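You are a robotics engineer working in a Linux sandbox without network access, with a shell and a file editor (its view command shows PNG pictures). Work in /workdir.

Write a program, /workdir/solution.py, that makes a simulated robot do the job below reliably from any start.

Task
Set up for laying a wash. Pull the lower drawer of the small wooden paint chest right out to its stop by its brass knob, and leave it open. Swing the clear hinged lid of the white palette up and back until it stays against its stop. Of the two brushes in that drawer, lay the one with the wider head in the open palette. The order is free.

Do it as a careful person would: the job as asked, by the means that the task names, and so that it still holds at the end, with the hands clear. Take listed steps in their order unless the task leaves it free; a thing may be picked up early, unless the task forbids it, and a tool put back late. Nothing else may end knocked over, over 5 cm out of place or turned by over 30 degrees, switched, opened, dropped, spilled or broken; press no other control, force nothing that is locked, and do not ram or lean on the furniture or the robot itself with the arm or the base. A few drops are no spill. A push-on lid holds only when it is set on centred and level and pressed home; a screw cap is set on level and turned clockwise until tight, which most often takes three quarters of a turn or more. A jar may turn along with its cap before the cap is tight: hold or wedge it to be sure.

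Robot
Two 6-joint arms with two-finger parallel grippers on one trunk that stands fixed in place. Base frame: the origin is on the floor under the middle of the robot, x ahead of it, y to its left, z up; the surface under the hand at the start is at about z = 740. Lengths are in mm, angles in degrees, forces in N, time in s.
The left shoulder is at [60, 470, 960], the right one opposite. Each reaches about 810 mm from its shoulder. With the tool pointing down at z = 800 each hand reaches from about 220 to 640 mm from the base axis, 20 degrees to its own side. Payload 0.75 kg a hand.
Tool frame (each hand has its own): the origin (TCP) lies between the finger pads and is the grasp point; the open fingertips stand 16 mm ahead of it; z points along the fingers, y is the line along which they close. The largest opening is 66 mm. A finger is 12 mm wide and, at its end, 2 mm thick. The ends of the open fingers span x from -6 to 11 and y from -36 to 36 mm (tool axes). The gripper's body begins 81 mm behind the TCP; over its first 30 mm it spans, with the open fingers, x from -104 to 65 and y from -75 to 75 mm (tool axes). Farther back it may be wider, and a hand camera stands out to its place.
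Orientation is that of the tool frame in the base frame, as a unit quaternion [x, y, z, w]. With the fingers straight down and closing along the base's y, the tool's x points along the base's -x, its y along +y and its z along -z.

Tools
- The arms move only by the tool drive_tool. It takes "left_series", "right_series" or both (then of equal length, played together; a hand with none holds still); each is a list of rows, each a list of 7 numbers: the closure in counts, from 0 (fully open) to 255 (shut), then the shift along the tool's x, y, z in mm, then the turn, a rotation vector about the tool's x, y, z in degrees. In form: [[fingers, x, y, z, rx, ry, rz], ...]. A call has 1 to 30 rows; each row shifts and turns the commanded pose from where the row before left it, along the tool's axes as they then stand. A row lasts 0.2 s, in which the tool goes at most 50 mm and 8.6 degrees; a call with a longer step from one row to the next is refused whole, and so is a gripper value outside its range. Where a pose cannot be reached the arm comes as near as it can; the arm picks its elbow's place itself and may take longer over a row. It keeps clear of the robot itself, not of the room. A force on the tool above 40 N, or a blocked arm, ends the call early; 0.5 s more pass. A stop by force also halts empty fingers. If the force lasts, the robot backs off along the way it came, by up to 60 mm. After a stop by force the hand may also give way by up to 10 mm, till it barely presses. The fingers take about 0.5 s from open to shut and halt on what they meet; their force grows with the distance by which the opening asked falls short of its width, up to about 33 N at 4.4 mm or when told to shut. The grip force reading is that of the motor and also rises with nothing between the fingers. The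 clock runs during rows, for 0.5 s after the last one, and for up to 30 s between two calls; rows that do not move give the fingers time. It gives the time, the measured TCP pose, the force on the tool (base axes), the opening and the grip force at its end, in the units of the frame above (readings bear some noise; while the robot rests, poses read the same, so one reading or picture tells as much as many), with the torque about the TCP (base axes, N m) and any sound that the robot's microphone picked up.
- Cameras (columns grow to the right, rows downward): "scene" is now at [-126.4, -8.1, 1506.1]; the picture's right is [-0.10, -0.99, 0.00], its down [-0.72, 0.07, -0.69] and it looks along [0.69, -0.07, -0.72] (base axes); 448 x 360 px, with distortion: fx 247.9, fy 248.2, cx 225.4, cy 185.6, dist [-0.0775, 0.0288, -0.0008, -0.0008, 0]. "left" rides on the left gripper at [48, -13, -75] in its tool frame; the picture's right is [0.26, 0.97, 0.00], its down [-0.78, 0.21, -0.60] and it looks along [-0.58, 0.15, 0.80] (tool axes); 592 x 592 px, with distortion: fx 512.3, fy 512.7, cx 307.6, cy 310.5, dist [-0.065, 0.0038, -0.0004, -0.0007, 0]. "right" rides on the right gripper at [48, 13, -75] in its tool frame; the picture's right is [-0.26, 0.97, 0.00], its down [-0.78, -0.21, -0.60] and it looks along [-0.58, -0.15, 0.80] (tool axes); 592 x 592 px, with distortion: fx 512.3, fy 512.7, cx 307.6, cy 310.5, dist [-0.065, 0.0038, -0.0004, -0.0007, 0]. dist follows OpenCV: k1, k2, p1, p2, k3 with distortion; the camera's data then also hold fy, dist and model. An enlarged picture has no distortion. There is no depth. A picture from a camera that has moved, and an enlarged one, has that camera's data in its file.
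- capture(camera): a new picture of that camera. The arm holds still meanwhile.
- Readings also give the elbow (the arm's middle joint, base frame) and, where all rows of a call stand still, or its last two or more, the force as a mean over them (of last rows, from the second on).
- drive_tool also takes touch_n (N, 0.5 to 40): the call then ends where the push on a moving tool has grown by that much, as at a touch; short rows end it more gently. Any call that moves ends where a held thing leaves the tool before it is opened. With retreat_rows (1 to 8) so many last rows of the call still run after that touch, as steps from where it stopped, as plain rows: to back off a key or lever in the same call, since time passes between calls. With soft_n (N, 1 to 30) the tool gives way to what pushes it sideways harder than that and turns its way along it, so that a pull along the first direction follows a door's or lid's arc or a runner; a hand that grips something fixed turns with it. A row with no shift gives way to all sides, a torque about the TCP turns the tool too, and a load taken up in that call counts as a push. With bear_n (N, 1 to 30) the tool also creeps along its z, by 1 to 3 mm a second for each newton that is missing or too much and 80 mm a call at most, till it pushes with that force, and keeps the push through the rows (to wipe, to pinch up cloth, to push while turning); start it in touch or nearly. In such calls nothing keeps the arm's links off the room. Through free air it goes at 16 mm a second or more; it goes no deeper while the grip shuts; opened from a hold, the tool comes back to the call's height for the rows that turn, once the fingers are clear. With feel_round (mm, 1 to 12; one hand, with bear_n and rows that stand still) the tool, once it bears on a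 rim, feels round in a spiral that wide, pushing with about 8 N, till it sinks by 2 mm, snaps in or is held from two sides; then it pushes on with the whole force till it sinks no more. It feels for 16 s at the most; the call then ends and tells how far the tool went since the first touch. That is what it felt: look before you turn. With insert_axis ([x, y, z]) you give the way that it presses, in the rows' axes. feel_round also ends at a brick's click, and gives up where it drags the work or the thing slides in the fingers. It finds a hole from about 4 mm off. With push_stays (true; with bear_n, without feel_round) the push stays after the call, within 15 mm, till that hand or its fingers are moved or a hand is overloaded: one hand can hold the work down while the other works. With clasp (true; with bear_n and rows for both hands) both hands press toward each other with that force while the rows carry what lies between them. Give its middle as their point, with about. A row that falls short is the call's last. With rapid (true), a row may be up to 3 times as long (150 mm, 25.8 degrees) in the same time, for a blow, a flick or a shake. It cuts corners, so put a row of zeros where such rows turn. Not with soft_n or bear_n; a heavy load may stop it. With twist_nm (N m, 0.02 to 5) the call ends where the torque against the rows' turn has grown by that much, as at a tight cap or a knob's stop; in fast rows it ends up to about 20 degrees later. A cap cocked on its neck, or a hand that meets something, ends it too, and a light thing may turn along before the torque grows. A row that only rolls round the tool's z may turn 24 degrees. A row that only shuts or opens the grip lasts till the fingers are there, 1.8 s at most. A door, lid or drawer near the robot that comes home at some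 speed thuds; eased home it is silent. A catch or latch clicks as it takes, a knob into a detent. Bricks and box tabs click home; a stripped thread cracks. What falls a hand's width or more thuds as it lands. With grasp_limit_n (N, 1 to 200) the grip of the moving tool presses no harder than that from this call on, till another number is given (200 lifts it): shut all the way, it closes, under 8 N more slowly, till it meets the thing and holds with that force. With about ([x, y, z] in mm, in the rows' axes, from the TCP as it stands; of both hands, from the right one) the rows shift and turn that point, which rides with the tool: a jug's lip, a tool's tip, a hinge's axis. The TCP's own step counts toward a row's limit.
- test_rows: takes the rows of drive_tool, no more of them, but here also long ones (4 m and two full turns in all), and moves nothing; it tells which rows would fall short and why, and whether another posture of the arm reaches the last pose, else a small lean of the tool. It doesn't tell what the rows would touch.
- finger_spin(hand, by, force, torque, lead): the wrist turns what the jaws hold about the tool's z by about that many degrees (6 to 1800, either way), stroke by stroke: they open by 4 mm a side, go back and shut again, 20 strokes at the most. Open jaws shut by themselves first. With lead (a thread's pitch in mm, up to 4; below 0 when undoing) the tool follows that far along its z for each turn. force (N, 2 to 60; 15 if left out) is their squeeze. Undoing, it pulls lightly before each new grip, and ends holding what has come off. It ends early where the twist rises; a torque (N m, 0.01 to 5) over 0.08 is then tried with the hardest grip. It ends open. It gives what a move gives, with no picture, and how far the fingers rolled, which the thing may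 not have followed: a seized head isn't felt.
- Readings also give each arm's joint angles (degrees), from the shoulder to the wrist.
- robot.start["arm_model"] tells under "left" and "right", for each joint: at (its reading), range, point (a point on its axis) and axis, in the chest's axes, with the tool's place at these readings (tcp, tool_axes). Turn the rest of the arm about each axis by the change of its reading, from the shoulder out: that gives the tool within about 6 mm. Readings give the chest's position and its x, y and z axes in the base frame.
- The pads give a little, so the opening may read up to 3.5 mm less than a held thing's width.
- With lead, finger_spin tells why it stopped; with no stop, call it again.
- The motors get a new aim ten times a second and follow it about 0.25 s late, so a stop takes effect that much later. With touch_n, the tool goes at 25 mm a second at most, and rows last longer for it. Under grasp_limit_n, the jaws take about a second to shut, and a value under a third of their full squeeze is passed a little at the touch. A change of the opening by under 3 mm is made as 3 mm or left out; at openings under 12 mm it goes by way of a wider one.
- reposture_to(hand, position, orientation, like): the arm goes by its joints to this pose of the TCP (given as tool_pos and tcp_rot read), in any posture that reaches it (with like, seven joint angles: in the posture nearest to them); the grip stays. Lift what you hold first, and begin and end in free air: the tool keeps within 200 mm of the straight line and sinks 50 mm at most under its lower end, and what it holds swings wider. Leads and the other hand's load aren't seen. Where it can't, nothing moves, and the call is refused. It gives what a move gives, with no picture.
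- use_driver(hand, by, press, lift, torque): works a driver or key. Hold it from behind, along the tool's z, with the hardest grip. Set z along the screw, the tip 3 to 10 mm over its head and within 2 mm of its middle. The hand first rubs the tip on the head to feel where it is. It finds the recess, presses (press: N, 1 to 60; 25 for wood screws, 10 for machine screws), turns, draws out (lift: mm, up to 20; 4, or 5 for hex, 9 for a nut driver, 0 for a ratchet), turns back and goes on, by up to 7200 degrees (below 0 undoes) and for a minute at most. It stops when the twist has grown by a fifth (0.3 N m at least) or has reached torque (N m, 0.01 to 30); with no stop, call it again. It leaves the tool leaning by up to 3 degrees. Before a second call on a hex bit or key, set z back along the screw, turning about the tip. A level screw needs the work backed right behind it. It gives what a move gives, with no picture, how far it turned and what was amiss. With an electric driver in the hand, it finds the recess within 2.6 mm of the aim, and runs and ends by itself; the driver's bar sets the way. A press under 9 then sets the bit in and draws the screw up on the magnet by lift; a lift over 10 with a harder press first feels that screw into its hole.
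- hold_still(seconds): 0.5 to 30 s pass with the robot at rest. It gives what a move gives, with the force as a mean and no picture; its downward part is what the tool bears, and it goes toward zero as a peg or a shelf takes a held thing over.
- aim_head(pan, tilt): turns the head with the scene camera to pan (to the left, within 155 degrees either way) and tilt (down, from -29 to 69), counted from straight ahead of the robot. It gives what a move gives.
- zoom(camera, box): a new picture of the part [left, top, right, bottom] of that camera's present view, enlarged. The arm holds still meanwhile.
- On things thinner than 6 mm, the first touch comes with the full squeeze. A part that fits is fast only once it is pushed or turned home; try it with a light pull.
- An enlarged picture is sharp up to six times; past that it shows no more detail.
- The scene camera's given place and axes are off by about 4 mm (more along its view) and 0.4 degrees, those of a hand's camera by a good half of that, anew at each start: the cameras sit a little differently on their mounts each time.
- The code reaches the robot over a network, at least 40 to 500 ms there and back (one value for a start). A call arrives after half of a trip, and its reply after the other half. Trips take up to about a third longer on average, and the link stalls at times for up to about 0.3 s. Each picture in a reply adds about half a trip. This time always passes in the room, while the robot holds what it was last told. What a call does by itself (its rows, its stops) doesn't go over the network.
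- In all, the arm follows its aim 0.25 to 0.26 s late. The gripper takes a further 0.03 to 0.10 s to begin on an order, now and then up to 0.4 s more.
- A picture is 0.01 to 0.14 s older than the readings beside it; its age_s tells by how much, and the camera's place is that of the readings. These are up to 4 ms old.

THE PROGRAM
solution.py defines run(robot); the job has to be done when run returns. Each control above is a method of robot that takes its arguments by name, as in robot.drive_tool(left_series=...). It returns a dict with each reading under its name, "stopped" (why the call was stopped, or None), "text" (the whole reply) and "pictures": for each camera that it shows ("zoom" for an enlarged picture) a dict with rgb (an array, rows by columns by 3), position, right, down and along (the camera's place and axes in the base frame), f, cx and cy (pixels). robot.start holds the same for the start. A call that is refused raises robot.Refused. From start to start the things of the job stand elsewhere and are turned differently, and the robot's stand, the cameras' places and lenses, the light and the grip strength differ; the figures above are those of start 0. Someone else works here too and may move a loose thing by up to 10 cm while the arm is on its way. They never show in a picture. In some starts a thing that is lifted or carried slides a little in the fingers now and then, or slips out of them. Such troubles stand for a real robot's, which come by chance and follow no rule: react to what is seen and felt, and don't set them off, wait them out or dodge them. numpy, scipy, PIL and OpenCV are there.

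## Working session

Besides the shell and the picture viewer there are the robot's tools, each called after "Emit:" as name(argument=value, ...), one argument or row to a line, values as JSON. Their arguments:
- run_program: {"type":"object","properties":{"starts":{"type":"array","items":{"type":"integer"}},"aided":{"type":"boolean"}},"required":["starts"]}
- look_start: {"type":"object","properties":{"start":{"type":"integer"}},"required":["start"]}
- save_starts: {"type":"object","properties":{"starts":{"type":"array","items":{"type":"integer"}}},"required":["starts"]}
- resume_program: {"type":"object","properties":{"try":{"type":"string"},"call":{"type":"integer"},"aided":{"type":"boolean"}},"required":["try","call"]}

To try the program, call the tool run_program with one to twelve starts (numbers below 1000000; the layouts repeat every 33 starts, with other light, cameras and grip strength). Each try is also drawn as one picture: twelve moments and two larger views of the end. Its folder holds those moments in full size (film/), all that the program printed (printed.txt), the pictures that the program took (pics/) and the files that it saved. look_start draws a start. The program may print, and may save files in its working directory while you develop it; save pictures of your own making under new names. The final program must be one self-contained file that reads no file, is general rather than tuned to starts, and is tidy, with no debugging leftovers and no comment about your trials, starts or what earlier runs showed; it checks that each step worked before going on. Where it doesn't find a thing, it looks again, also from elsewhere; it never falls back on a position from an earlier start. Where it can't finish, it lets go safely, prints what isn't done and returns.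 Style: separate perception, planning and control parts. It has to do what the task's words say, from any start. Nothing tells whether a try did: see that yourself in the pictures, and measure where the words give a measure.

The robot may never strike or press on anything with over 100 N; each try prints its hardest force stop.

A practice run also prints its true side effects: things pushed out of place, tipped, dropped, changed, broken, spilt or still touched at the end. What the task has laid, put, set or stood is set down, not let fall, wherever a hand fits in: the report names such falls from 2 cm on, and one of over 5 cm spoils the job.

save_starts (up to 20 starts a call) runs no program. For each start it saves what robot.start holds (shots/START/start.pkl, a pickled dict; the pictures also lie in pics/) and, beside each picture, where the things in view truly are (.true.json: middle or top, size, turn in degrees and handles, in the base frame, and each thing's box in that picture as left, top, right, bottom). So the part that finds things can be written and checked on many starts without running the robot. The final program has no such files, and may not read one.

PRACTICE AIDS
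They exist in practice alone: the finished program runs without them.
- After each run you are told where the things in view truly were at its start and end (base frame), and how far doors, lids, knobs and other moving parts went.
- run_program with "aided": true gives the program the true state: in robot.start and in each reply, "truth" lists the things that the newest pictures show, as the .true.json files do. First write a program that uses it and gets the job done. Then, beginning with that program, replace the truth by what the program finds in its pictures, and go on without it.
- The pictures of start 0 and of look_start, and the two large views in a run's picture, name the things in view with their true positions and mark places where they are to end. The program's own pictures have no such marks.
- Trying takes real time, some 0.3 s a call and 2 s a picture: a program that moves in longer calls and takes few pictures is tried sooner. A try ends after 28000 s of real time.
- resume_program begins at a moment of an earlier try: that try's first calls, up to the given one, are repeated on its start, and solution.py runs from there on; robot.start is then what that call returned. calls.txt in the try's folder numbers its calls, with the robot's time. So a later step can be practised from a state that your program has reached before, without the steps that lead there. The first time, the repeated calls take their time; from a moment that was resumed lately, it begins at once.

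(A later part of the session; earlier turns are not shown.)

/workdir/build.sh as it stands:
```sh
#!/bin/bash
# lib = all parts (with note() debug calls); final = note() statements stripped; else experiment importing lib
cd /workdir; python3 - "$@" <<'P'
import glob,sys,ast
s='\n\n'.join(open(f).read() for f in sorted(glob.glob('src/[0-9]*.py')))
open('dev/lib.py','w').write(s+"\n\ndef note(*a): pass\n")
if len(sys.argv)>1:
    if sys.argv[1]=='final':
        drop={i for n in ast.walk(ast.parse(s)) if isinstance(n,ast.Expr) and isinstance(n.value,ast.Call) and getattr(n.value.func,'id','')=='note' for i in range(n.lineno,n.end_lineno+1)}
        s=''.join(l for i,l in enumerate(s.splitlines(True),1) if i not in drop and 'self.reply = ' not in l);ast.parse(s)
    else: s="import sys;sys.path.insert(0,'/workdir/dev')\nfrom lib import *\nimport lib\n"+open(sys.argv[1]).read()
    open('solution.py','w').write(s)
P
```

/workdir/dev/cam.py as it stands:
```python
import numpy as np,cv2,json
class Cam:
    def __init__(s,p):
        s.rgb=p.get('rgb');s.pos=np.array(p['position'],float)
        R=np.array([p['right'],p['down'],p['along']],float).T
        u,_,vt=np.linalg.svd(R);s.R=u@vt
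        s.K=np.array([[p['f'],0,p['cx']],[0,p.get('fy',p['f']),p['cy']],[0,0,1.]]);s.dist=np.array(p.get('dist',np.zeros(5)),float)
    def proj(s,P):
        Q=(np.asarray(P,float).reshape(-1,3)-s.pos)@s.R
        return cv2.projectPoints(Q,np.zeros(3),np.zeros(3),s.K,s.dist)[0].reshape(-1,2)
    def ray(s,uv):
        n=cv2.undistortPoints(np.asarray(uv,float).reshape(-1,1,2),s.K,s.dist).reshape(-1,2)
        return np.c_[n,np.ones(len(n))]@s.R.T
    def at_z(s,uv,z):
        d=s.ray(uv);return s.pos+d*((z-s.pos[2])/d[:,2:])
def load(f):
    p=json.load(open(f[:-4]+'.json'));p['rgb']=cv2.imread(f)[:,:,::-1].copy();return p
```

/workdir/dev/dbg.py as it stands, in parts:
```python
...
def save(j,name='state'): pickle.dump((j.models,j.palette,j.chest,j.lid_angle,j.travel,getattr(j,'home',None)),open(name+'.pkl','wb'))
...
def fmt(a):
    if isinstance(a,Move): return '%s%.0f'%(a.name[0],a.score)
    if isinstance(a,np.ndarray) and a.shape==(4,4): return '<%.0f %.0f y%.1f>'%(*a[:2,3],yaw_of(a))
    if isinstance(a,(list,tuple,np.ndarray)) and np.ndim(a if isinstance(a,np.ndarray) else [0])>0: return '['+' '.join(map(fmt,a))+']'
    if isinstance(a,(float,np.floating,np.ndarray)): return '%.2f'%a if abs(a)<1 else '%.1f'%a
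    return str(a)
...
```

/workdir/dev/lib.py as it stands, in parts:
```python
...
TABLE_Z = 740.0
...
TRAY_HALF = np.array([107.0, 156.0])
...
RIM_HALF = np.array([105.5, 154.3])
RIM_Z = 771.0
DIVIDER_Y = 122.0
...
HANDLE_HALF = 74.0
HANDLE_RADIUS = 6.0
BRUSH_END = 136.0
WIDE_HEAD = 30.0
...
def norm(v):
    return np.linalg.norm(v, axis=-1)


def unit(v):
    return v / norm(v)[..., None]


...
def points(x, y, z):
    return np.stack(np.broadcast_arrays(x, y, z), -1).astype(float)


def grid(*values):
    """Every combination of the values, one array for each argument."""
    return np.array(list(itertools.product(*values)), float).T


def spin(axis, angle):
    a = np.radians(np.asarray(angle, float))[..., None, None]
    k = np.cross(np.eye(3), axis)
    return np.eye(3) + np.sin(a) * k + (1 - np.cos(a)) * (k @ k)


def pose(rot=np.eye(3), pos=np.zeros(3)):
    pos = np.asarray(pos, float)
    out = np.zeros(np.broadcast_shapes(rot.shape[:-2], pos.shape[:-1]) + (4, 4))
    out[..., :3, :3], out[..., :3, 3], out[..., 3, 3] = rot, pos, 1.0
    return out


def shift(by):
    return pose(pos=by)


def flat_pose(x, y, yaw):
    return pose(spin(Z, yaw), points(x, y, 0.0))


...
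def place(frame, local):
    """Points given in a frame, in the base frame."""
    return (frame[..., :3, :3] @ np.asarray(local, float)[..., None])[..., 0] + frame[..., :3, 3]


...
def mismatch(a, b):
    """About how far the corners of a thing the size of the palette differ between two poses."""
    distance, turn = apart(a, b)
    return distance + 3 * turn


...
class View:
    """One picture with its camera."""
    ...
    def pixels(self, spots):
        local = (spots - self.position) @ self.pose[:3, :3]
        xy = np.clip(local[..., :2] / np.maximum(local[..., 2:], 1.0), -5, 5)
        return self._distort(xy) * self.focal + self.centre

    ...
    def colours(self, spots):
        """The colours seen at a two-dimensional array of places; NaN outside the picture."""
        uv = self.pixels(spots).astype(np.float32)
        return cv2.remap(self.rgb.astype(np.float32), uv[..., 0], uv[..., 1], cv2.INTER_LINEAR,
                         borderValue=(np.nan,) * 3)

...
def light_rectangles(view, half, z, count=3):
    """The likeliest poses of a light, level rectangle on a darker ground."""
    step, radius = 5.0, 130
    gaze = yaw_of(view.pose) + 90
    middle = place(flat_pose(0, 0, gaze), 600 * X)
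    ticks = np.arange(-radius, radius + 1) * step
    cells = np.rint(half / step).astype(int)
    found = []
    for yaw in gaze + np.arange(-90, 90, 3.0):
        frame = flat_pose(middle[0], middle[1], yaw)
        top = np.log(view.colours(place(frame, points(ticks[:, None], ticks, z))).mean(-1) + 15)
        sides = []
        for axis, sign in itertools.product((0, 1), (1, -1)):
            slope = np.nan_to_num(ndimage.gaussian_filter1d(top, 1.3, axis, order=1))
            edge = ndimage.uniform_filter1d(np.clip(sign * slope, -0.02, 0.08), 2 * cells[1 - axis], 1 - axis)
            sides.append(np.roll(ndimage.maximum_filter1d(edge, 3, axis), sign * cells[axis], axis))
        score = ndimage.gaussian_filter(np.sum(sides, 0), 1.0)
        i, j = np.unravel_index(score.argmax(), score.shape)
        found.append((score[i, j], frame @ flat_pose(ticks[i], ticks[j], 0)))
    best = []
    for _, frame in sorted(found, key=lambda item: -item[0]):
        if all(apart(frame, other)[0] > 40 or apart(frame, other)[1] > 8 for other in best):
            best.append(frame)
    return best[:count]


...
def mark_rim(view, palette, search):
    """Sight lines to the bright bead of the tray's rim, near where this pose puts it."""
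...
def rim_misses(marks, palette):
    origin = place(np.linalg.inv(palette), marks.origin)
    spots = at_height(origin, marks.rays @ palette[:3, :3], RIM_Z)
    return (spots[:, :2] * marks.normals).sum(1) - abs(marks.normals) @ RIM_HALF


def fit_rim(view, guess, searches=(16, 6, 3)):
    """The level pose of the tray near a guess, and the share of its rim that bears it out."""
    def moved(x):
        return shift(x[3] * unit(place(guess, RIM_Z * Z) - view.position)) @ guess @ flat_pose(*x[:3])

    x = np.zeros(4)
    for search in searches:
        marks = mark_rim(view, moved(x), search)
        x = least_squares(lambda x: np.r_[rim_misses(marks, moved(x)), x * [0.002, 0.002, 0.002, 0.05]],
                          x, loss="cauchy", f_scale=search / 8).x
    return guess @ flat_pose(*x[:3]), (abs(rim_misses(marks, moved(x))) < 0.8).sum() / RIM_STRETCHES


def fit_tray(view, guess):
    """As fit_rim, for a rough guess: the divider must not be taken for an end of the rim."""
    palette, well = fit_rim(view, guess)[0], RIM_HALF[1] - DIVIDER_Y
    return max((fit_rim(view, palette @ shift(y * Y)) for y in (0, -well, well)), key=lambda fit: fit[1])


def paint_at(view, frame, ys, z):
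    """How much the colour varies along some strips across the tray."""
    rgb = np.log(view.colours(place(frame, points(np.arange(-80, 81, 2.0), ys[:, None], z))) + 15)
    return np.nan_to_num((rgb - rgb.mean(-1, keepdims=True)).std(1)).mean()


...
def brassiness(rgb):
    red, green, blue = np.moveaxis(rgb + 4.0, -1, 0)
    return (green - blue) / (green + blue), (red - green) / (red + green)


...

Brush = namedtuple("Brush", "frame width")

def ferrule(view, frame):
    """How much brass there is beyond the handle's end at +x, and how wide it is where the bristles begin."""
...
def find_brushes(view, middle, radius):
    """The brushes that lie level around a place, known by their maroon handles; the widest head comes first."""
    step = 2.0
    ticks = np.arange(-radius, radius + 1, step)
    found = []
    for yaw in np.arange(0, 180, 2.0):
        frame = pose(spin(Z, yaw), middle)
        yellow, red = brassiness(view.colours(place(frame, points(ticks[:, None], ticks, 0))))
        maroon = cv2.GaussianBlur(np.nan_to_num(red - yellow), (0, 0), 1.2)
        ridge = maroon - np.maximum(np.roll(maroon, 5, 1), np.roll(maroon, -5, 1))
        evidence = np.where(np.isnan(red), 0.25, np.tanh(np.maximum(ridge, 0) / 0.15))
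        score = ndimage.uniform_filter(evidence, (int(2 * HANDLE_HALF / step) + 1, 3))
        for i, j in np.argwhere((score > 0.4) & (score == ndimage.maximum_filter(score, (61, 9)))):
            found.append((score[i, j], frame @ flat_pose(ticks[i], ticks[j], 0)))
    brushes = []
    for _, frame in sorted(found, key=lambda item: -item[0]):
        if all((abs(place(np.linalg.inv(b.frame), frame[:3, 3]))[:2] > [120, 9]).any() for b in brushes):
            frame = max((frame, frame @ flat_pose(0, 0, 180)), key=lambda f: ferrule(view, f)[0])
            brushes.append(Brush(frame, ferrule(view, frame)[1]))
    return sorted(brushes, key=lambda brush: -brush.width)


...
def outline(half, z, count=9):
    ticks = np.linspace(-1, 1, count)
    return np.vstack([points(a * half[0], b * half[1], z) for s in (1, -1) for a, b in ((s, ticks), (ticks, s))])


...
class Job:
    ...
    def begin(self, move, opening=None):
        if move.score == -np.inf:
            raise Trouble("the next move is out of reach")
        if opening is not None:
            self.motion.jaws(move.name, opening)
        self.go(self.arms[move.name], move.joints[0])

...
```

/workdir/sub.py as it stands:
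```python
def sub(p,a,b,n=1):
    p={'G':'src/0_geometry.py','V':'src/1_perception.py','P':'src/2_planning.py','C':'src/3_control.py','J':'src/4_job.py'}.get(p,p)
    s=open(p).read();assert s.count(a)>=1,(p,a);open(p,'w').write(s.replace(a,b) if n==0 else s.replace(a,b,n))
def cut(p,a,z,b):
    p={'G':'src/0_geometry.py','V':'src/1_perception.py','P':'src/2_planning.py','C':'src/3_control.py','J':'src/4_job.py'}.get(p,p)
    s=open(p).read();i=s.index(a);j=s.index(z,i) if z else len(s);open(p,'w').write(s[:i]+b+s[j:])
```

Emit:
run_program(
  starts=[3,4,7,11,13,17],
  aided=true,
)

```text
start 3: the program ran to its end; ended at 1007 s after 383 calls; force stops 0; side effects: none; picture: runs/046_start3/film.png
truly, at the start (base frame, mm): lower paint drawer middle [734.0, -241.0, 769.0], slid to 0.0 (shut 0.0, open 155.0); palette lid middle [391.0, 177.0, 784.0], turned to -0.0 degrees (shut 0.0, open 109.0); palette middle [392.0, 180.0, 756.0], turned -113.0 degrees
truly, at the end (base frame, mm): lower paint drawer middle [579.0, -255.0, 769.0], slid to 154.7 (shut 0.0, open 155.0); palette lid middle [501.0, 332.0, 853.0], turned to 109.0 degrees (shut 0.0, open 109.0); wide wash brush middle [397.0, 192.0, 750.0], turned 145.0 degrees; palette middle [398.0, 184.0, 756.0], turned -125.0 degrees
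truly, parts that move: lower paint drawer slides from 0 (shut) to 155 (open) mm: 0 at the start, 0 to 155 on the way, 154.7 at the end; palette lid turns from 0 (shut) to 109 (open) degrees: -0 at the start, -0 to 109 on the way, 109 at the end; upper paint drawer slides from 0 (shut) to 155 (open) mm: 0 at the start, 0 to 0 on the way, 0 at the end; easel frame turns from 0 (shut) to 7 (open) degrees: 0 at the start, 0 to 0 on the way, 0 at the end; bucket handle turns from -36 (shut) to 100 (open) degrees: -36 at the start, -36 to -36 on the way, -36 at the end
Trouble: stopped in row 7 (right hand): the held thing left the tool; the commanded pose is now the measured one
Trouble: the brush is not between the fingers
Trouble: the brush is not between the fingers
Done.

start 4: the program ran to its end; ended at 809 s after 300 calls; force stops 1, the hardest at 40 N; side effects: none; picture: runs/046_start4/film.png
truly, at the start (base frame, mm): lower paint drawer middle [784.0, -291.0, 769.0], slid to 0.0 (shut 0.0, open 155.0); palette lid middle [336.0, 19.0, 784.0], turned to -0.0 degrees (shut 0.0, open 109.0); palette middle [339.0, 19.0, 756.0], turned -178.0 degrees
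truly, at the end (base frame, mm): lower paint drawer middle [625.0, -306.0, 769.0], slid to 154.6 (shut 0.0, open 155.0); palette lid middle [522.0, 83.0, 853.0], turned to 109.0 degrees (shut 0.0, open 109.0); wide wash brush middle [343.0, 41.0, 751.0], turned -41.0 degrees; palette middle [351.0, 25.0, 756.0], turned -161.0 degrees
truly, parts that move: lower paint drawer slides from 0 (shut) to 155 (open) mm: 0 at the start, 0 to 155 on the way, 154.6 at the end; palette lid turns from 0 (shut) to 109 (open) degrees: -0 at the start, -0 to 109 on the way, 109 at the end; upper paint drawer slides from 0 (shut) to 155 (open) mm: 0 at the start, 0 to 0 on the way, 0 at the end
Trouble: stopped in row 13 (left hand): the force on the tool passed its limit at 40 N (the readings are from after the stop); the commanded pose is now the measured one
Done.

start 7: the program ran to its end; ended at 1066 s after 344 calls; force stops 0; side effects: none; picture: runs/046_start7/film.png
truly, at the start (base frame, mm): lower paint drawer middle [784.0, -191.0, 769.0], slid to 0.0 (shut 0.0, open 155.0); palette lid middle [405.0, 184.0, 784.0], turned to -0.0 degrees (shut 0.0, open 109.0); palette middle [405.0, 181.0, 756.0], turned 90.0 degrees
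truly, at the end (base frame, mm): lower paint drawer middle [626.0, -206.0, 769.0], slid to 153.9 (shut 0.0, open 155.0); palette lid middle [456.0, 28.0, 853.0], turned to 109.0 degrees (shut 0.0, open 109.0); wide wash brush middle [362.0, 212.0, 750.0], turned 168.0 degrees; palette middle [386.0, 194.0, 756.0], turned 113.0 degrees
truly, parts that move: lower paint drawer slides from 0 (shut) to 155 (open) mm: 0 at the start, 0 to 155 on the way, 153.9 at the end; palette lid turns from 0 (shut) to 109 (open) degrees: -0 at the start, -0 to 109 on the way, 109 at the end; upper paint drawer slides from 0 (shut) to 155 (open) mm: 0 at the start, 0 to 0 on the way, 0 at the end
Done.

start 11: the program ran to its end; ended at 1178 s after 398 calls; force stops 4, the hardest at 40 N; side effects: none; picture: runs/046_start11/film.png
truly, at the start (base frame, mm): lower paint drawer middle [834.0, -241.0, 769.0], slid to 0.0 (shut 0.0, open 155.0); palette lid middle [508.0, 198.0, 784.0], turned to -0.0 degrees (shut 0.0, open 109.0); palette middle [508.0, 201.0, 756.0], turned -87.0 degrees
truly, at the end (base frame, mm): lower paint drawer middle [675.0, -256.0, 769.0], slid to 153.1 (shut 0.0, open 155.0); palette lid middle [432.0, 361.0, 853.0], turned to 109.0 degrees (shut 0.0, open 109.0); wide wash brush middle [502.0, 186.0, 751.0], turned -179.0 degrees; palette middle [511.0, 199.0, 756.0], turned -64.0 degrees
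truly, parts that move: lower paint drawer slides from 0 (shut) to 155 (open) mm: 0 at the start, 0 to 155 on the way, 153.1 at the end; palette lid turns from 0 (shut) to 109 (open) degrees: -0 at the start, -0 to 109 on the way, 109 at the end; upper paint drawer slides from 0 (shut) to 155 (open) mm: 0 at the start, 0 to 0 on the way, 0 at the end
Trouble: stopped in row 5 (right hand): the force on the tool passed its limit at 40 N (the readings are from after the stop); the commanded pose is now the measured one
Trouble: stopped in row 5 (right hand): the force on the tool passed its limit at 40 N (the readings are from after the stop); the commanded pose is now the measured one
Trouble: stopped in row 6 (right hand): the force on the tool passed its limit at 40 N (the readings are from after the stop); the commanded pose is now the measured one
Trouble: stopped in row 5 (right hand): the force on the tool passed its limit at 40 N (the readings are from after the stop); the commanded pose is now the measured one
Trouble: the knob slipped out of the fingers
Done.

start 13: the program ran to its end; ended at 750 s after 275 calls; force stops 0; side effects: none; picture: runs/046_start13/film.png
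truly, at the start (base frame, mm): lower paint drawer middle [734.0, -191.0, 769.0], slid to 0.0 (shut 0.0, open 155.0); palette lid middle [390.0, 104.0, 784.0], turned to -0.0 degrees (shut 0.0, open 109.0); palette middle [387.0, 103.0, 756.0], turned 32.0 degrees
truly, at the end (base frame, mm): lower paint drawer middle [579.0, -204.0, 769.0], slid to 152.8 (shut 0.0, open 155.0); palette lid middle [235.0, 88.0, 853.0], turned to 109.0 degrees (shut 0.0, open 109.0); wide wash brush middle [420.0, 124.0, 750.0], turned 133.0 degrees; palette middle [408.0, 139.0, 756.0], turned 16.0 degrees
truly, parts that move: lower paint drawer slides from 0 (shut) to 155 (open) mm: 0 at the start, 0 to 155 on the way, 152.8 at the end; palette lid turns from 0 (shut) to 109 (open) degrees: -0 at the start, -0 to 109 on the way, 109 at the end; upper paint drawer slides from 0 (shut) to 155 (open) mm: 0 at the start, 0 to 0 on the way, 0 at the end
Done.

start 17: the program ran to its end; ended at 915 s after 344 calls; force stops 0; side effects: lower drawer was not taken as far as it goes; picture: runs/046_start17/film.png
truly, at the start (base frame, mm): lower paint drawer middle [784.0, -341.0, 769.0], slid to 0.0 (shut 0.0, open 155.0); palette lid middle [380.0, 41.0, 784.0], turned to -0.0 degrees (shut 0.0, open 109.0); palette middle [380.0, 44.0, 756.0], turned -93.0 degrees
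truly, at the end (base frame, mm): lower paint drawer middle [784.0, -341.0, 769.0], slid to 0.0 (shut 0.0, open 155.0); palette lid middle [380.0, 41.0, 784.0], turned to -0.0 degrees (shut 0.0, open 109.0); palette middle [380.0, 44.0, 756.0], turned -93.0 degrees
truly, parts that move: lower paint drawer slides from 0 (shut) to 155 (open) mm: 0 at the start, 0 to 0 on the way, 0 at the end; palette lid turns from 0 (shut) to 109 (open) degrees: -0 at the start, -0 to -0 on the way, -0 at the end
Trouble: the palette does not lie as it did
Trouble: the palette does not lie as it did
Trouble: the palette does not lie as it did
Trouble: the palette does not lie as it did
Trouble: the palette does not lie as it did
Trouble: the palette does not lie as it did
Trouble: the palette does not lie as it did
Trouble: the palette does not lie as it did
Trouble: the palette does not lie as it did
Not done: the lid is not open; the drawer is not pulled out; the wide brush is not in the palette
```

```bash
cd /workdir; for s in 3 11 13; do echo "== $s"; grep -v '^share\|^travel\|^cal' runs/046_start$s/notes.txt | tail -n +3 | sed 's/^survey.*#/S#/;s/^pick \(r[-0-9]*\).*/pick \1/' | cut -c1-150; done; echo == 17; grep -v '^travel' runs/046_start17/notes.txt | sed -n 7,18p | cut -c1-150
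```

```text
== 3
S#91 T[392 180 756 y-113.0 t0 lid -0.0 dr 0.0]
shove <394 192 y-125.0> [r14 l20] 
S#122 T[395 185 756 y-124.0 t0 lid -0.0 dr 0.0]
pry [r21 l22] 
S#157 T[398 184 756 y-125.0 t0 lid 2.6 dr 0.0]
swing [r16 l37] 
S#199 T[398 184 756 y-125.0 t0 lid 109.0 dr 0.0]
pulled r27 [-2.1 2.0 -6.0] 162.7 2.2 20.3 
S#234 T[398 184 756 y-125.0 t0 lid 109.0 dr 155.0]
brush <560 -217 y-84.0> 762.0 26.0 
pick r9
floor [-3.7 -1.1 -3.1] 
hold right 9.4 
hold right 9.4 
meet r24 l23 
TROUBLE stopped in row 7 (right hand): the held thing left the tool; the comma <move_brush hand_over begin go follow _send> #253 
S#263 T[398 184 756 y-125.0 t0 lid 109.0 dr 154.8]
brush <563 -214 y-70.0> 762.0 32.4 
pick r6
floor [-0.14 -0.70 1.3] 
hold right 0.00 
TROUBLE the brush is not between the fingers <move_brush pick check_hold> #281 
S#292 T[398 184 756 y-125.0 t0 lid 109.0 dr 155.0]
brush <560 -280 y-60.0> 762.0 25.0 
pick r6
floor [-3.4 -0.11 -2.0] 
hold right 9.1 
hold right 9.1 
meet r24 l22 
hold right 8.8 
hold left 7.7 
lay l25 
hold left 7.0 
down [-1.6 1.3 -0.20] T[398 184 756 y-125.0 t0 lid 109.0 dr 154.7]
S#352 T[398 184 756 y-125.0 t0 lid 109.0 dr 154.7]
brush <345 265 y124.0> 750.0 31.0 
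pick l23 [<-4 -2 y0.0> <-128 -28 y-160.0> <-129 -38 y-148.0> <-129 -18 y-172.0> <-131 -51 y-136.0>] 
floor [-0.03 0.01 1.5] 
hold left 0.00 
TROUBLE the brush is not between the fingers <move_brush pick check_hold> #367 
S#379 T[398 184 756 y-125.0 t0 lid 109.0 dr 154.7]
brush <424 185 y146.0> 750.0 21.4 
== 11
S#93 T[508 201 756 y-87.0 t0 lid -0.0 dr 0.0]
shove <511 211 y-74.5> [r20 l16] 
TROUBLE stopped in row 5 (right hand): the force on the tool passed its limit  <unlatch shove clasp squeeze follow _send> #108 
TROUBLE stopped in row 5 (right hand): the force on the tool passed its limit  <withdraw arrive follow _send> #110 
S#125 T[508 202 756 y-87.0 t0 lid -0.0 dr 0.0]
shove <511 212 y-75.1> [r19 l16] 
TROUBLE stopped in row 6 (right hand): the force on the tool passed its limit  <unlatch shove clasp squeeze follow _send> #139 
TROUBLE stopped in row 5 (right hand): the force on the tool passed its limit  <withdraw arrive follow _send> #141 
S#156 T[510 203 756 y-89.0 t0 lid -0.0 dr 0.0]
shove <513 215 y-64.4> [r19 l14] 
S#190 T[507 208 756 y-66.0 t0 lid -0.0 dr 0.0]
pry [r21 l21] 
S#225 T[506 209 756 y-67.0 t0 lid 2.6 dr 0.0]
swing [r14 l34] 
S#266 T[511 199 756 y-64.0 t0 lid 109.0 dr 0.0]
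pulled r23 [3.5 2.0 -0.82] 68.8 0.00 0.00 
TROUBLE the knob slipped out of the fingers <pull> #286 
S#297 T[511 199 756 y-64.0 t0 lid 109.0 dr 76.6]
pulled r27 [2.5 1.6 -0.72] 152.6 8.1 20.4 
S#334 T[511 199 756 y-64.0 t0 lid 109.0 dr 155.0]
brush <655 -220 y-84.0> 762.0 21.4 
pick r2
floor [1.5 -0.46 4.6] 
hold right 9.0 
hold right 9.0 
meet r22 l24 
hold right 9.0 
hold left 6.8 
lay l24 
hold left 6.3 
down [0.33 -0.15 4.3] T[511 199 756 y-64.0 t0 lid 109.0 dr 153.1]
S#394 T[511 199 756 y-64.0 t0 lid 109.0 dr 153.1]
brush <537 198 y-178.0> 750.0 21.0 
== 13
S#92 T[387 103 756 y32.0 t0 lid -0.0 dr 0.0]
pry [l21 r24] 
S#121 T[388 102 756 y33.0 t0 lid 2.6 dr 0.0]
shove <418 140 y15.5> [l23 r24] 
S#152 T[408 138 756 y16.0 t0 lid 2.6 dr 0.0]
swing [r16] 
S#181 T[408 139 756 y16.0 t0 lid 109.0 dr 0.0]
pulled r27 [4.9 6.6 2.4] 153.5 2.0 19.2 
S#215 T[408 139 756 y16.0 t0 lid 109.0 dr 155.0]
brush <566 -177 y-86.0> 762.0 26.0 
pick r7
floor [-0.87 -1.4 3.8] 
hold right 8.9 
hold right 8.9 
meet r23 l22 
hold right 8.9 
hold left 7.3 
lay l25 
hold left 7.0 
down [-1.0 1.3 -0.03] T[408 139 756 y16.0 t0 lid 109.0 dr 152.8]
S#271 T[408 139 756 y16.0 t0 lid 109.0 dr 152.8]
brush <448 103 y132.0> 750.0 26.0 
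== 17
survey <411 49 y-93.1> <694 -345 y4.8> 1.00 -2.0 #53 T[380 44 756 y-93.0 t0 lid -0.0 dr 0.0]
confirm 0.68 17.0 
TROUBLE the palette does not lie as it did <calibrate confirm_palette> #80 
share 0.74 
survey <411 49 y-93.1> <694 -345 y4.8> 1.0 -2.0 #89 T[380 44 756 y-93.0 t0 lid -0.0 dr 0.0]
confirm 0.67 17.1 
TROUBLE the palette does not lie as it did <calibrate confirm_palette> #116 
share 0.74 
survey <411 49 y-93.1> <693 -346 y4.8> 1.00 -3.0 #125 T[380 44 756 y-93.0 t0 lid -0.0 dr 0.0]
confirm 0.68 17.0 
TROUBLE the palette does not lie as it did <calibrate confirm_palette> #152 
share 0.74 
```

```bash
cd /workdir; ls runs/046_start17/pics | grep png | head -22 | tr '\n' ' '; ls runs/046_start3/pics | grep png | tail -48 | sed 's/.png//;s/_zoom/z/;s/_scene/s/' | tr '\n' ' '; ls runs/046_start3/film | tr '\n' ' '; head -8 runs/046_start17/notes.txt; ls -l --time-style=full-iso runs/04[46]*/calls.txt | cut -c35-
```

```text
000_left.png 000_right.png 000_scene.png 008_scene.png 009_zoom.png 010_scene.png 011_zoom.png 012_zoom.png 013_scene.png 014_zoom.png 015_zoom.png 016_scene.png 017_zoom.png 018_zoom.png 019_zoom.png 020_scene.png 021_zoom.png 025_left.png 030_left.png 037_left.png 045_left.png 050_left.png 251z 253z 255z 257z 267s 268z 269z 270z 271z 272s 273z 274z 282_right 297s 298z 299z 300z 301z 302s 303z 304z 312_right 327s 328z 329z 330z 331z 332s 333z 334z 342_right 376z 381s 390s 391z 392z 393z 394z 395s 396z 404_left 418s 419z 420z 421z 422z 423s 424z 00_0s.png 01_39s.png 02_120s.png 03_197s.png 04_352s.png 05_450s.png 06_576s.png 07_653s.png 08_776s.png 09_912s.png 10_1001s.png 11_1007s.png share 0.75 
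share 0.75 
travel 0.24 0.06 
survey <411 49 y-93.1> <694 -345 y4.8> 1.00 -2.0 #17 T[380 44 756 y-93.0 t0 lid -0.0 dr 0.0]
confirm 0.68 17.0 
TROUBLE the palette does not lie as it did <calibrate confirm_palette> #44 
share 0.74 
travel 0.23 0.06 
0-01-01 00:00:00.000000000 +0000 runs/044_start11/calls.txt
0-01-01 00:00:00.000000000 +0000 runs/044_start12/calls.txt
0-01-01 00:00:00.000000000 +0000 runs/044_start3/calls.txt
0-01-01 00:00:00.000000000 +0000 runs/044_start4/calls.txt
0-01-01 00:00:00.000000000 +0000 runs/044_start5/calls.txt
0-01-01 00:00:00.000000000 +0000 runs/044_start7/calls.txt
0-01-01 00:00:00.000000000 +0000 runs/046_start11/calls.txt
0-01-01 00:00:00.000000000 +0000 runs/046_start13/calls.txt
0-01-01 00:00:00.000000000 +0000 runs/046_start17/calls.txt
0-01-01 00:00:00.000000000 +0000 runs/046_start3/calls.txt
0-01-01 00:00:00.000000000 +0000 runs/046_start4/calls.txt
0-01-01 00:00:00.000000000 +0000 runs/046_start7/calls.txt
```

```bash
cd /workdir
P=runs/046_start3/pics; python3 - <<'E'
from PIL import Image
P='runs/046_start3/pics/'
fs=['runs/046_start17/pics/014_zoom.png',P+'396_zoom.png',P+'424_zoom.png',P+'404_left.png',P+'312_right.png',P+'334_zoom.png']
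W=Image.new('RGB',(448*3,360+448))
for i,f in enumerate(fs):
    im=Image.open(f).convert('RGB');im.thumbnail((448,448));W.paste(im,(448*(i%3),360*(i//3)))
W.save('/tmp/m.png')
E
```

```text
(no output)
```

View /tmp/m.png

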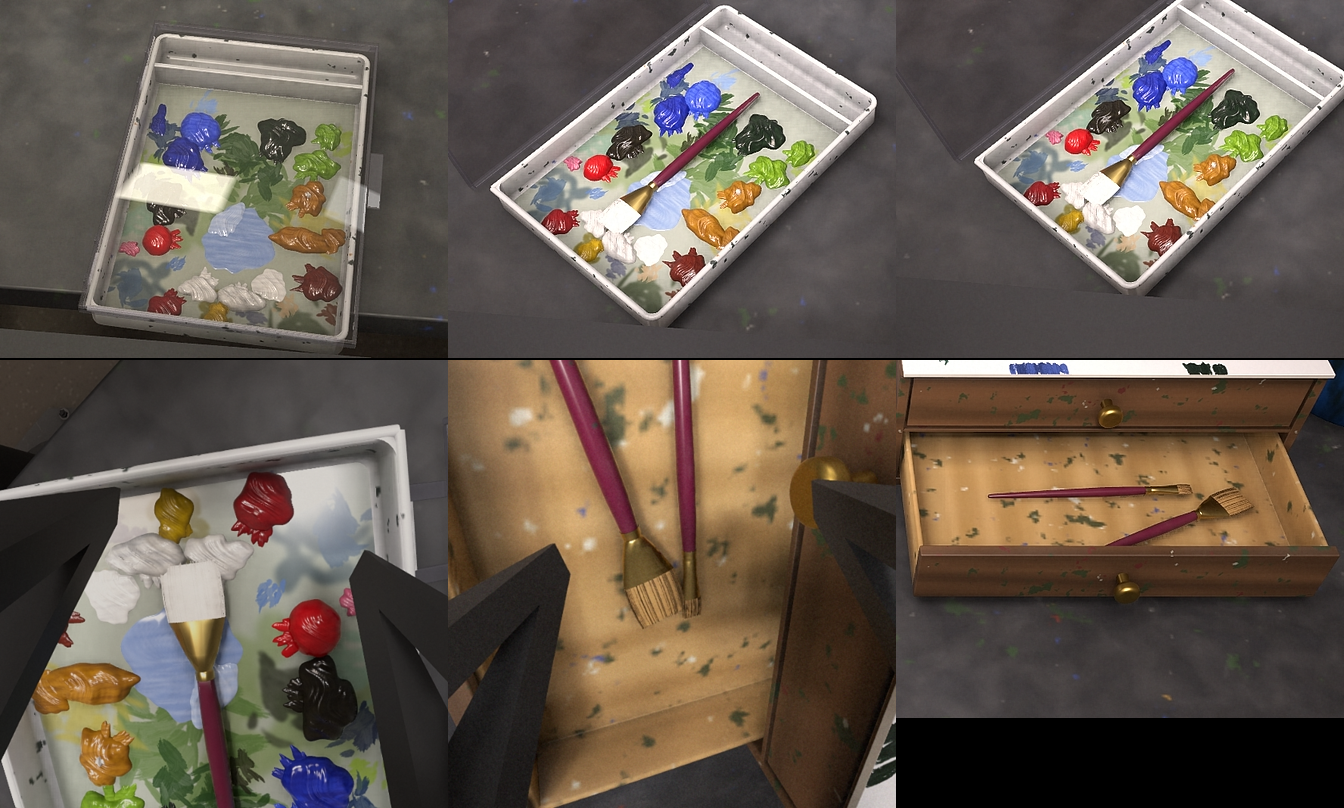

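```bash
cd /workdir; python3 - <<'E'
from sub import *
cut('V','def fit_tray','def paint_at(','''def fit_tray(view, guess):
    """As fit_rim, for a rough guess. The divider looks like an end of the rim; the true pose covers more white."""
    floor_and_top = grid(*(np.arange(-half, half, 3.0) for half in TRAY_HALF), (TABLE_Z, RIM_Z)).T[None]
    well = RIM_HALF[1] - DIVIDER_Y
    poses = fit_rim(view, guess)[0] @ shift(points(0, [0, -well, well], 0))
    return fit_rim(view, max(poses, key=lambda frame: np.nansum(view.colours(place(frame, floor_and_top)))))


''')
sub('V','Brush = namedtuple("Brush", "frame width")','Brush = namedtuple("Brush", "frame width score")')
sub('V','''    for _, frame in sorted(found, key=lambda item: -item[0]):
        if all((abs''','''    for score, frame in sorted(found, key=lambda item: -item[0]):
        if all((abs''')
sub('V','ferrule(view, frame)[1]))','ferrule(view, frame)[1], score))')
sub('V','return sorted(brushes, key=lambda brush: -brush.width)','return brushes')
sub('V','the widest head comes first','the clearest comes first')
E
./build.sh; cd dev; cat > t_b2.py <<'E'
from dbg import *
from cam import load
import glob,re
from multiprocessing import Pool
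def one(d):
    o=[]
    js=sorted(glob.glob(d+'/job*.pkl'),key=lambda f:int(re.findall(r'\d+',f)[-1]));J=pickle.load(open(js[-1],'rb'))[0]
    for f in sorted(glob.glob(d+'/pics/*zoom.png')):
        v=View(load(f))
        for nm,spot in (('pal',place(J['palette'],744*Z)),('dr',place(J['chest'],[-50,0,756]))):
            c=v.pixels(spot+grid((-170,170),(-190,190),(0,)).T);m=(c.min(0)+c.max(0))/2
            prev=f[:-12]+'%03d_scene.png'%(int(f[-12:-9])-(1 if nm=='pal' else 2));prev2=f[:-12]+'%03d_zoom.png'%(int(f[-12:-9])-(2 if nm=='pal' else 3))
            if int(f[-12:-9])>200 and glob.glob(prev) and glob.glob(prev2) and norm(m-v.size/2)<40 and (np.ptp(c,axis=0)/v.size).max()<1.15:
                o.append('%s %s %s '%(d[-11:],f[-12:-9],nm)+' '.join('(%.2f w%.0f b%.2f)'%(b.score,b.width,ferrule(v,b.frame)[0]) for b in find_brushes(v,spot+6*Z,200)))
    return o
if __name__=='__main__':
    for o in Pool(2).map(one,glob.glob('/workdir/runs/04[46]*')): print('\n'.join(x for x in o if '(' in x))
    v=View(load('/workdir/runs/046_start17/pics/014_zoom.png'))
    for g in (flat_pose(411,49,-93),flat_pose(380,49,-93),flat_pose(355,49,-93)): print(fmt(fit_tray(v,g)))
E
OMP_NUM_THREADS=1 python3 t_b2.py
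```

```text
/046_start3 274 dr (0.99 w13 b0.10) (0.98 w26 b0.10)
/046_start3 304 dr (0.99 w23 b0.08) (0.98 w32 b0.09)
/046_start3 334 dr (0.99 w11 b0.12) (0.71 w25 b0.14)
/046_start3 396 pal (0.97 w22 b0.15) (0.41 w34 b0.00)
/046_start3 424 pal (0.97 w21 b0.14)
/044_start3 335 dr (0.99 w27 b0.09) (0.99 w12 b0.09)
/044_start3 365 dr (0.99 w12 b0.08) (0.93 w26 b0.09)


/044_start5 269 dr (0.98 w13 b0.09) (0.98 w27 b0.08)
/044_start5 339 pal (0.98 w22 b0.13)
/046_start7 293 dr (0.96 w21 b0.14) (0.96 w13 b0.10)
/046_start7 354 pal (0.95 w26 b0.00)
/046_start7 387 pal (0.95 w25 b-0.02)
046_start11 380 dr (0.96 w14 b0.09) (0.95 w21 b0.14)
046_start11 441 pal (0.96 w21 b0.13)

046_start13 254 dr (0.99 w12 b0.10) (0.98 w26 b0.06) (0.45 w2 b-0.04)
046_start13 313 pal (0.98 w26 b0.08)

/046_start4 299 dr (0.98 w12 b0.11) (0.98 w22 b0.16)
/046_start4 339 pal (0.95 w25 b0.04)
044_start12 226 dr (0.97 w30 b0.04) (0.97 w14 b0.10)
044_start12 290 pal (0.91 w21 b0.20) (0.43 w9 b-0.02)
[<411 49 y-93.1> 0.74]
[<411 49 y-93.1> 0.74]
[<394 51 y-93.1> 0.68]
```

```bash
cd /workdir; cd dev; cat > t_r.py <<'E'
from dbg import *
from cam import load
v=View(load('/workdir/runs/046_start17/pics/014_zoom.png'))
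ims=[]
for g in (flat_pose(411,49,-93.1),flat_pose(394,51,-93.1)):
    im=cv2.resize(v.rgb,None,fx=2,fy=2,interpolation=cv2.INTER_CUBIC)
    for p in v.pixels(place(g,outline(RIM_HALF,RIM_Z,25))): cv2.circle(im,tuple(np.round(p*2+.5).astype(int).tolist()),2,(255,0,0),-1)
    m=mark_rim(v,g,16)
    for p in v.pixels(m.origin+m.rays): cv2.circle(im,tuple(np.round(p*2+.5).astype(int).tolist()),2,(0,255,255),-1)
    ims.append(im[:,120:800])
cv2.imwrite('/tmp/m.png',np.hstack(ims)[...,::-1])
E
python3 t_r.py
```

```text
(no output)
```

View /tmp/m.png

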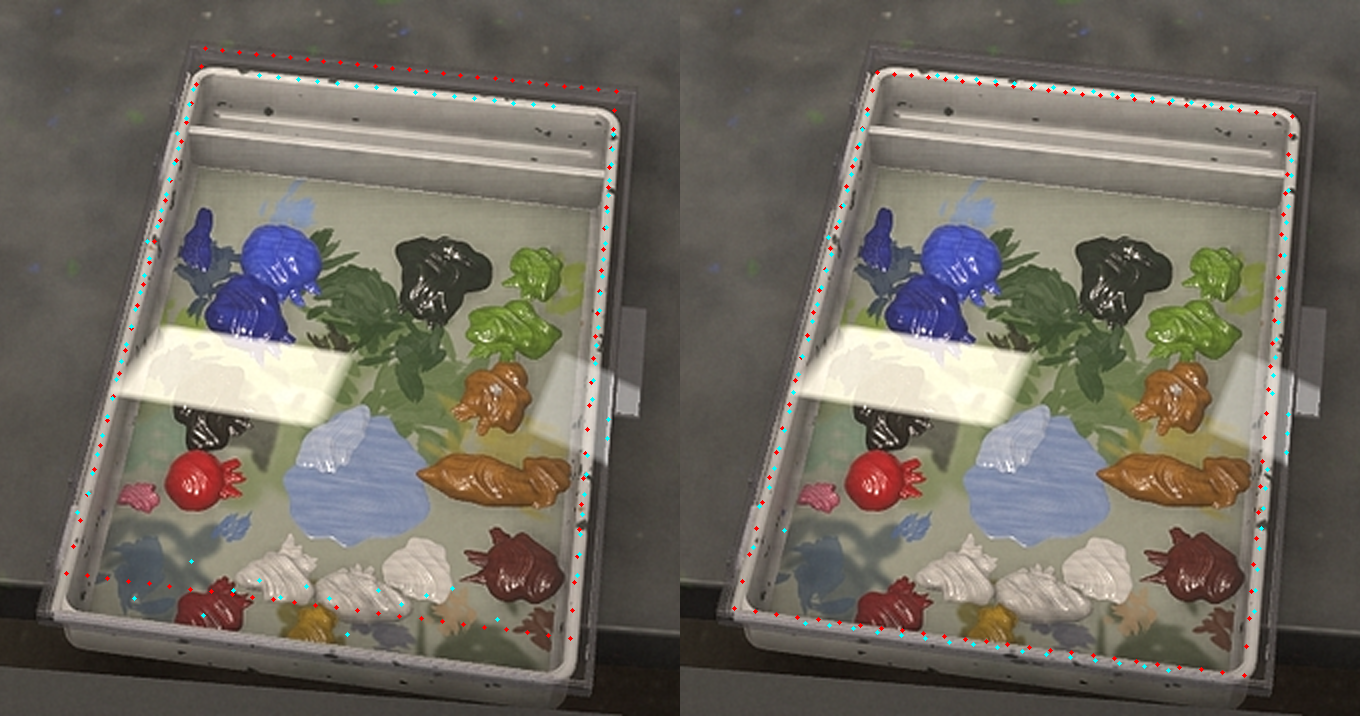

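```bash
cd /workdir; python3 - <<'E'
from sub import *
cut('V','def fit_tray','def paint_at(','''def fit_tray(view, guess):
    """As fit_rim, for a rough guess. The divider looks like an end of the rim, but beyond a true end it is dark."""
    def light_beyond(frame):
        x, y = grid(np.arange(-90, 91, 4), TRAY_HALF[1] + np.arange(8, 25, 2))
        return sum(np.nan_to_num(view.colours(place(frame, points(x, end * y, [[TABLE_Z], [RIM_Z]])))).mean((1, 2)).min()
                   for end in (1, -1))

    well = RIM_HALF[1] - DIVIDER_Y
    return fit_rim(view, min(fit_rim(view, guess)[0] @ shift(points(0, [0, -well, well], 0)), key=light_beyond))


''')
sub('V','(abs(rim_misses(marks, moved(x))) < 0.8).sum()','(abs(rim_misses(marks, moved(x))) < 1.2).sum()')
sub('V','np.nan_to_num(view.colours(place(frame, points(x, end * y, [[TABLE_Z], [RIM_Z]])))).mean((1, 2)).min()\n                   for end in (1, -1))','np.nan_to_num(view.colours(strip), nan=128).mean((1, 2)).min() for strip in strips)')
sub('V','''        return sum(np.nan_to_num(view.colours(strip)''','''        strips = [place(frame, points(x, end * y, [[TABLE_Z], [RIM_Z]])) for end in (1, -1)]
        return sum(np.nan_to_num(view.colours(strip)''')
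cut('V','Brush = namedtuple',None,'''Brush = namedtuple("Brush", "frame width thickness")


def maroon_at(view, frame, xs, ys):
    yellow, red = brassiness(view.colours(place(frame, points(xs[:, None], ys, 0))))
    return red - yellow


def ferrule(view, frame):
    """How much brass there is beyond the handle's end at +x, and how wide it is where the bristles begin."""
    xs, ys = HANDLE_HALF + np.arange(6.0, 31), np.arange(-24, 25.0)
    yellow = np.nan_to_num(brassiness(view.colours(place(frame, points(xs[:, None], ys, 0))))[0])
    brass = ndimage.gaussian_filter(yellow, 1.0) - max(np.median(yellow[:, :6]), np.median(yellow[:, -6:]))
    level = brass[:, abs(ys) < 4].mean()
    return level, np.percentile((brass > abs(level) / 2).sum(1), 85)


def fit_brush(view, line):
    """The brush whose handle lies along this frame's x. The handle is thickest near the brass ferrule."""
    xs = np.arange(-140, 141.0)
    maroon = np.nan_to_num(maroon_at(view, line, xs, np.arange(-10, 10.1, 0.5)))
    thickness = (maroon > np.percentile(maroon.max(1), 80) * 0.4).sum(1) / 2

    def likeness(x, end):
        shape = np.interp(end * (xs - x), *HANDLE_SHAPE, left=0, right=0)
        return unit(shape) @ unit(thickness) + 0.4 * ferrule(view, line @ flat_pose(x, 0, 90 - 90 * end))[0]

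    x, end = max(itertools.product(np.arange(-50, 51, 2), (1, -1)), key=lambda option: likeness(*option))
    frame = line @ flat_pose(x, 0, 90 - 90 * end)
    return Brush(frame, ferrule(view, frame)[1], np.median(thickness[abs(end * (xs - x) - 35) < 25]))


def is_wide(brush):
    return 0.57 < brush.width / WIDE_HEAD < 1.35


def find_brushes(view, middle, radius):
    """The brushes that lie level around a place, known by their maroon handles; the widest head comes first."""
    step = 2.0
    ticks = np.arange(-radius, radius + 1, step)
    found = []
    for yaw in np.arange(0, 180, 2.0):
        frame = pose(spin(Z, yaw), middle)
        seen = maroon_at(view, frame, ticks, ticks)
        maroon = cv2.GaussianBlur(np.nan_to_num(seen), (0, 0), 1.2)
        ridge = maroon - np.maximum(np.roll(maroon, 5, 1), np.roll(maroon, -5, 1))
        evidence = np.where(np.isnan(seen), 0.25, np.tanh(np.maximum(ridge, 0) / 0.15))
        score = ndimage.uniform_filter(evidence, (int(2 * HANDLE_HALF / step) + 1, 3))
        for i, j in np.argwhere((score > 0.55) & (score == ndimage.maximum_filter(score, (61, 9)))):
            found.append((score[i, j], frame @ flat_pose(ticks[i], ticks[j], 0)))
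    brushes = []
    for _, line in sorted(found, key=lambda item: -item[0]):
        if all((abs(place(np.linalg.inv(b.frame), line[:3, 3]))[:2] > [120, 9]).any() for b in brushes):
            brushes.append(fit_brush(view, line))
    return sorted(brushes, key=lambda brush: -brush.width)
''')
sub('G','HANDLE_RADIUS = 6.0','HANDLE_RADIUS = 6.0\nHANDLE_SHAPE = ((-HANDLE_HALF, 30.0, HANDLE_HALF), (4.5, 11.0, 8.5))')
sub('dev/t_b2.py',"'(%.2f w%.0f b%.2f)'%(b.score,b.width,ferrule(v,b.frame)[0])","'(%s t%.1f w%.0f b%.2f)'%(fmt(b.frame),b.thickness,b.width,ferrule(v,b.frame)[0])")
sub('dev/t_b2.py',"    return o\n","""    for f in sorted(glob.glob(d+'/pics/*zoom.png'))[2:4]:
        v=View(load(f));p=pickle.load(open(js[0],'rb'))[0]['palette']
        if norm(v.pixels(place(p,771*Z))-v.size/2)<60: o.append('(tray '+fmt([(lambda r:(mismatch(r[0],p),r[1]))(fit_tray(v,p@flat_pose(5,y,2))) for y in (-30,-15,0,15,30)]));break
    return o
""")
E
./build.sh; cd dev; OMP_NUM_THREADS=1 python3 t_b2.py
```

```text
/046_start3 274 dr (<560 -217 y-84.0> t14.0 w26 b0.10) (<608 -221 y-84.0> t11.5 w13 b0.10)
/046_start3 304 dr (<563 -214 y-70.0> t13.0 w32 b0.09) (<612 -221 y-84.0> t11.0 w23 b0.08)
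/046_start3 334 dr (<557 -275 y-60.0> t11.5 w24 b0.16) (<612 -222 y-82.0> t11.0 w11 b0.12)
/046_start3 396 pal (<422 186 y146.0> t11.5 w22 b0.15)
/046_start3 424 pal (<422 186 y146.0> t11.5 w22 b0.16)
(tray [[0.19 0.77] [0.05 0.77] [0.05 0.81] [0.10 0.82] [0.09 0.77]]
/044_start3 335 dr (<556 -219 y-84.0> t13.5 w27 b0.09) (<604 -224 y-84.0> t11.0 w13 b0.08)
/044_start3 365 dr (<544 -218 y-78.0> t13.0 w26 b0.09) (<604 -224 y-84.0> t11.0 w13 b0.08)
(tray [[0.19 0.82] [0.06 0.82] [0.03 0.78] [0.03 0.81] [0.10 0.78]]
(tray [[0.16 0.95] [0.05 0.95] [0.06 0.95] [0.06 0.95] [0.25 0.95]]
(tray [[0.01 0.95] [0.02 0.95] [0.03 0.95] [0.05 0.95] [0.05 0.95]]
/044_start5 269 dr (<504 -226 y-84.0> t13.0 w27 b0.08) (<553 -231 y-84.0> t10.5 w13 b0.09)
/044_start5 339 pal (<420 203 y170.0> t10.5 w22 b0.13)
(tray [[0.60 0.82] [0.51 0.83] [0.64 0.82] [0.62 0.88] [0.62 0.82]]
/046_start7 293 dr (<601 -166 y-84.0> t13.5 w21 b0.13) (<650 -173 y-84.0> t11.0 w13 b0.11)
/046_start7 354 pal (<441 206 y174.0> t9.5 w25 b0.11)
/046_start7 387 pal (<388 217 y168.0> t10.5 w25 b-0.02)
(tray [[0.05 0.91] [0.08 0.90] [0.09 0.90] [0.07 0.90] [0.03 0.90]]
046_start11 380 dr (<655 -218 y-84.0> t13.5 w21 b0.13) (<704 -225 y-84.0> t11.0 w13 b0.11)
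046_start11 441 pal (<537 198 y-178.0> t9.5 w21 b0.13)
(tray [[0.02 0.95] [0.01 0.95] [0.02 0.95] [0.03 0.95] [0.21 0.95]]
(tray [[17.3 0.69] [17.3 0.67] [17.1 0.69] [17.0 0.67] [17.2 0.69]]
046_start13 254 dr (<566 -177 y-86.0> t13.5 w26 b0.06) (<616 -183 y-84.0> t11.5 w12 b0.10)
046_start13 313 pal (<451 100 y132.0> t12.0 w25 b0.07)
(tray [[0.14 0.94] [0.08 0.94] [0.03 0.94] [0.04 0.94] [0.23 0.94]]
(tray [[0.05 0.90] [0.03 0.90] [0.05 0.90] [0.03 0.89] [0.03 0.90]]
/046_start4 299 dr (<601 -278 y-84.0> t13.5 w22 b0.16) (<648 -283 y-84.0> t11.0 w13 b0.10)
/046_start4 339 pal (<319 61 y-40.0> t10.5 w25 b0.05)
(tray [[0.08 0.95] [0.06 0.95] [0.05 0.95] [0.08 0.95] [0.05 0.95]]
044_start12 226 dr (<557 -282 y-86.0> t13.0 w29 b0.05) (<606 -287 y-84.0> t10.5 w14 b0.10)
044_start12 290 pal (<423 130 y140.0> t11.0 w21 b0.20)
(tray [[0.04 0.95] [0.01 0.95] [0.02 0.95] [0.05 0.95] [0.03 0.95]]
[<411 49 y-93.1> 0.75]
[<394 51 y-93.2> 0.72]
[<394 51 y-93.1> 0.69]
```

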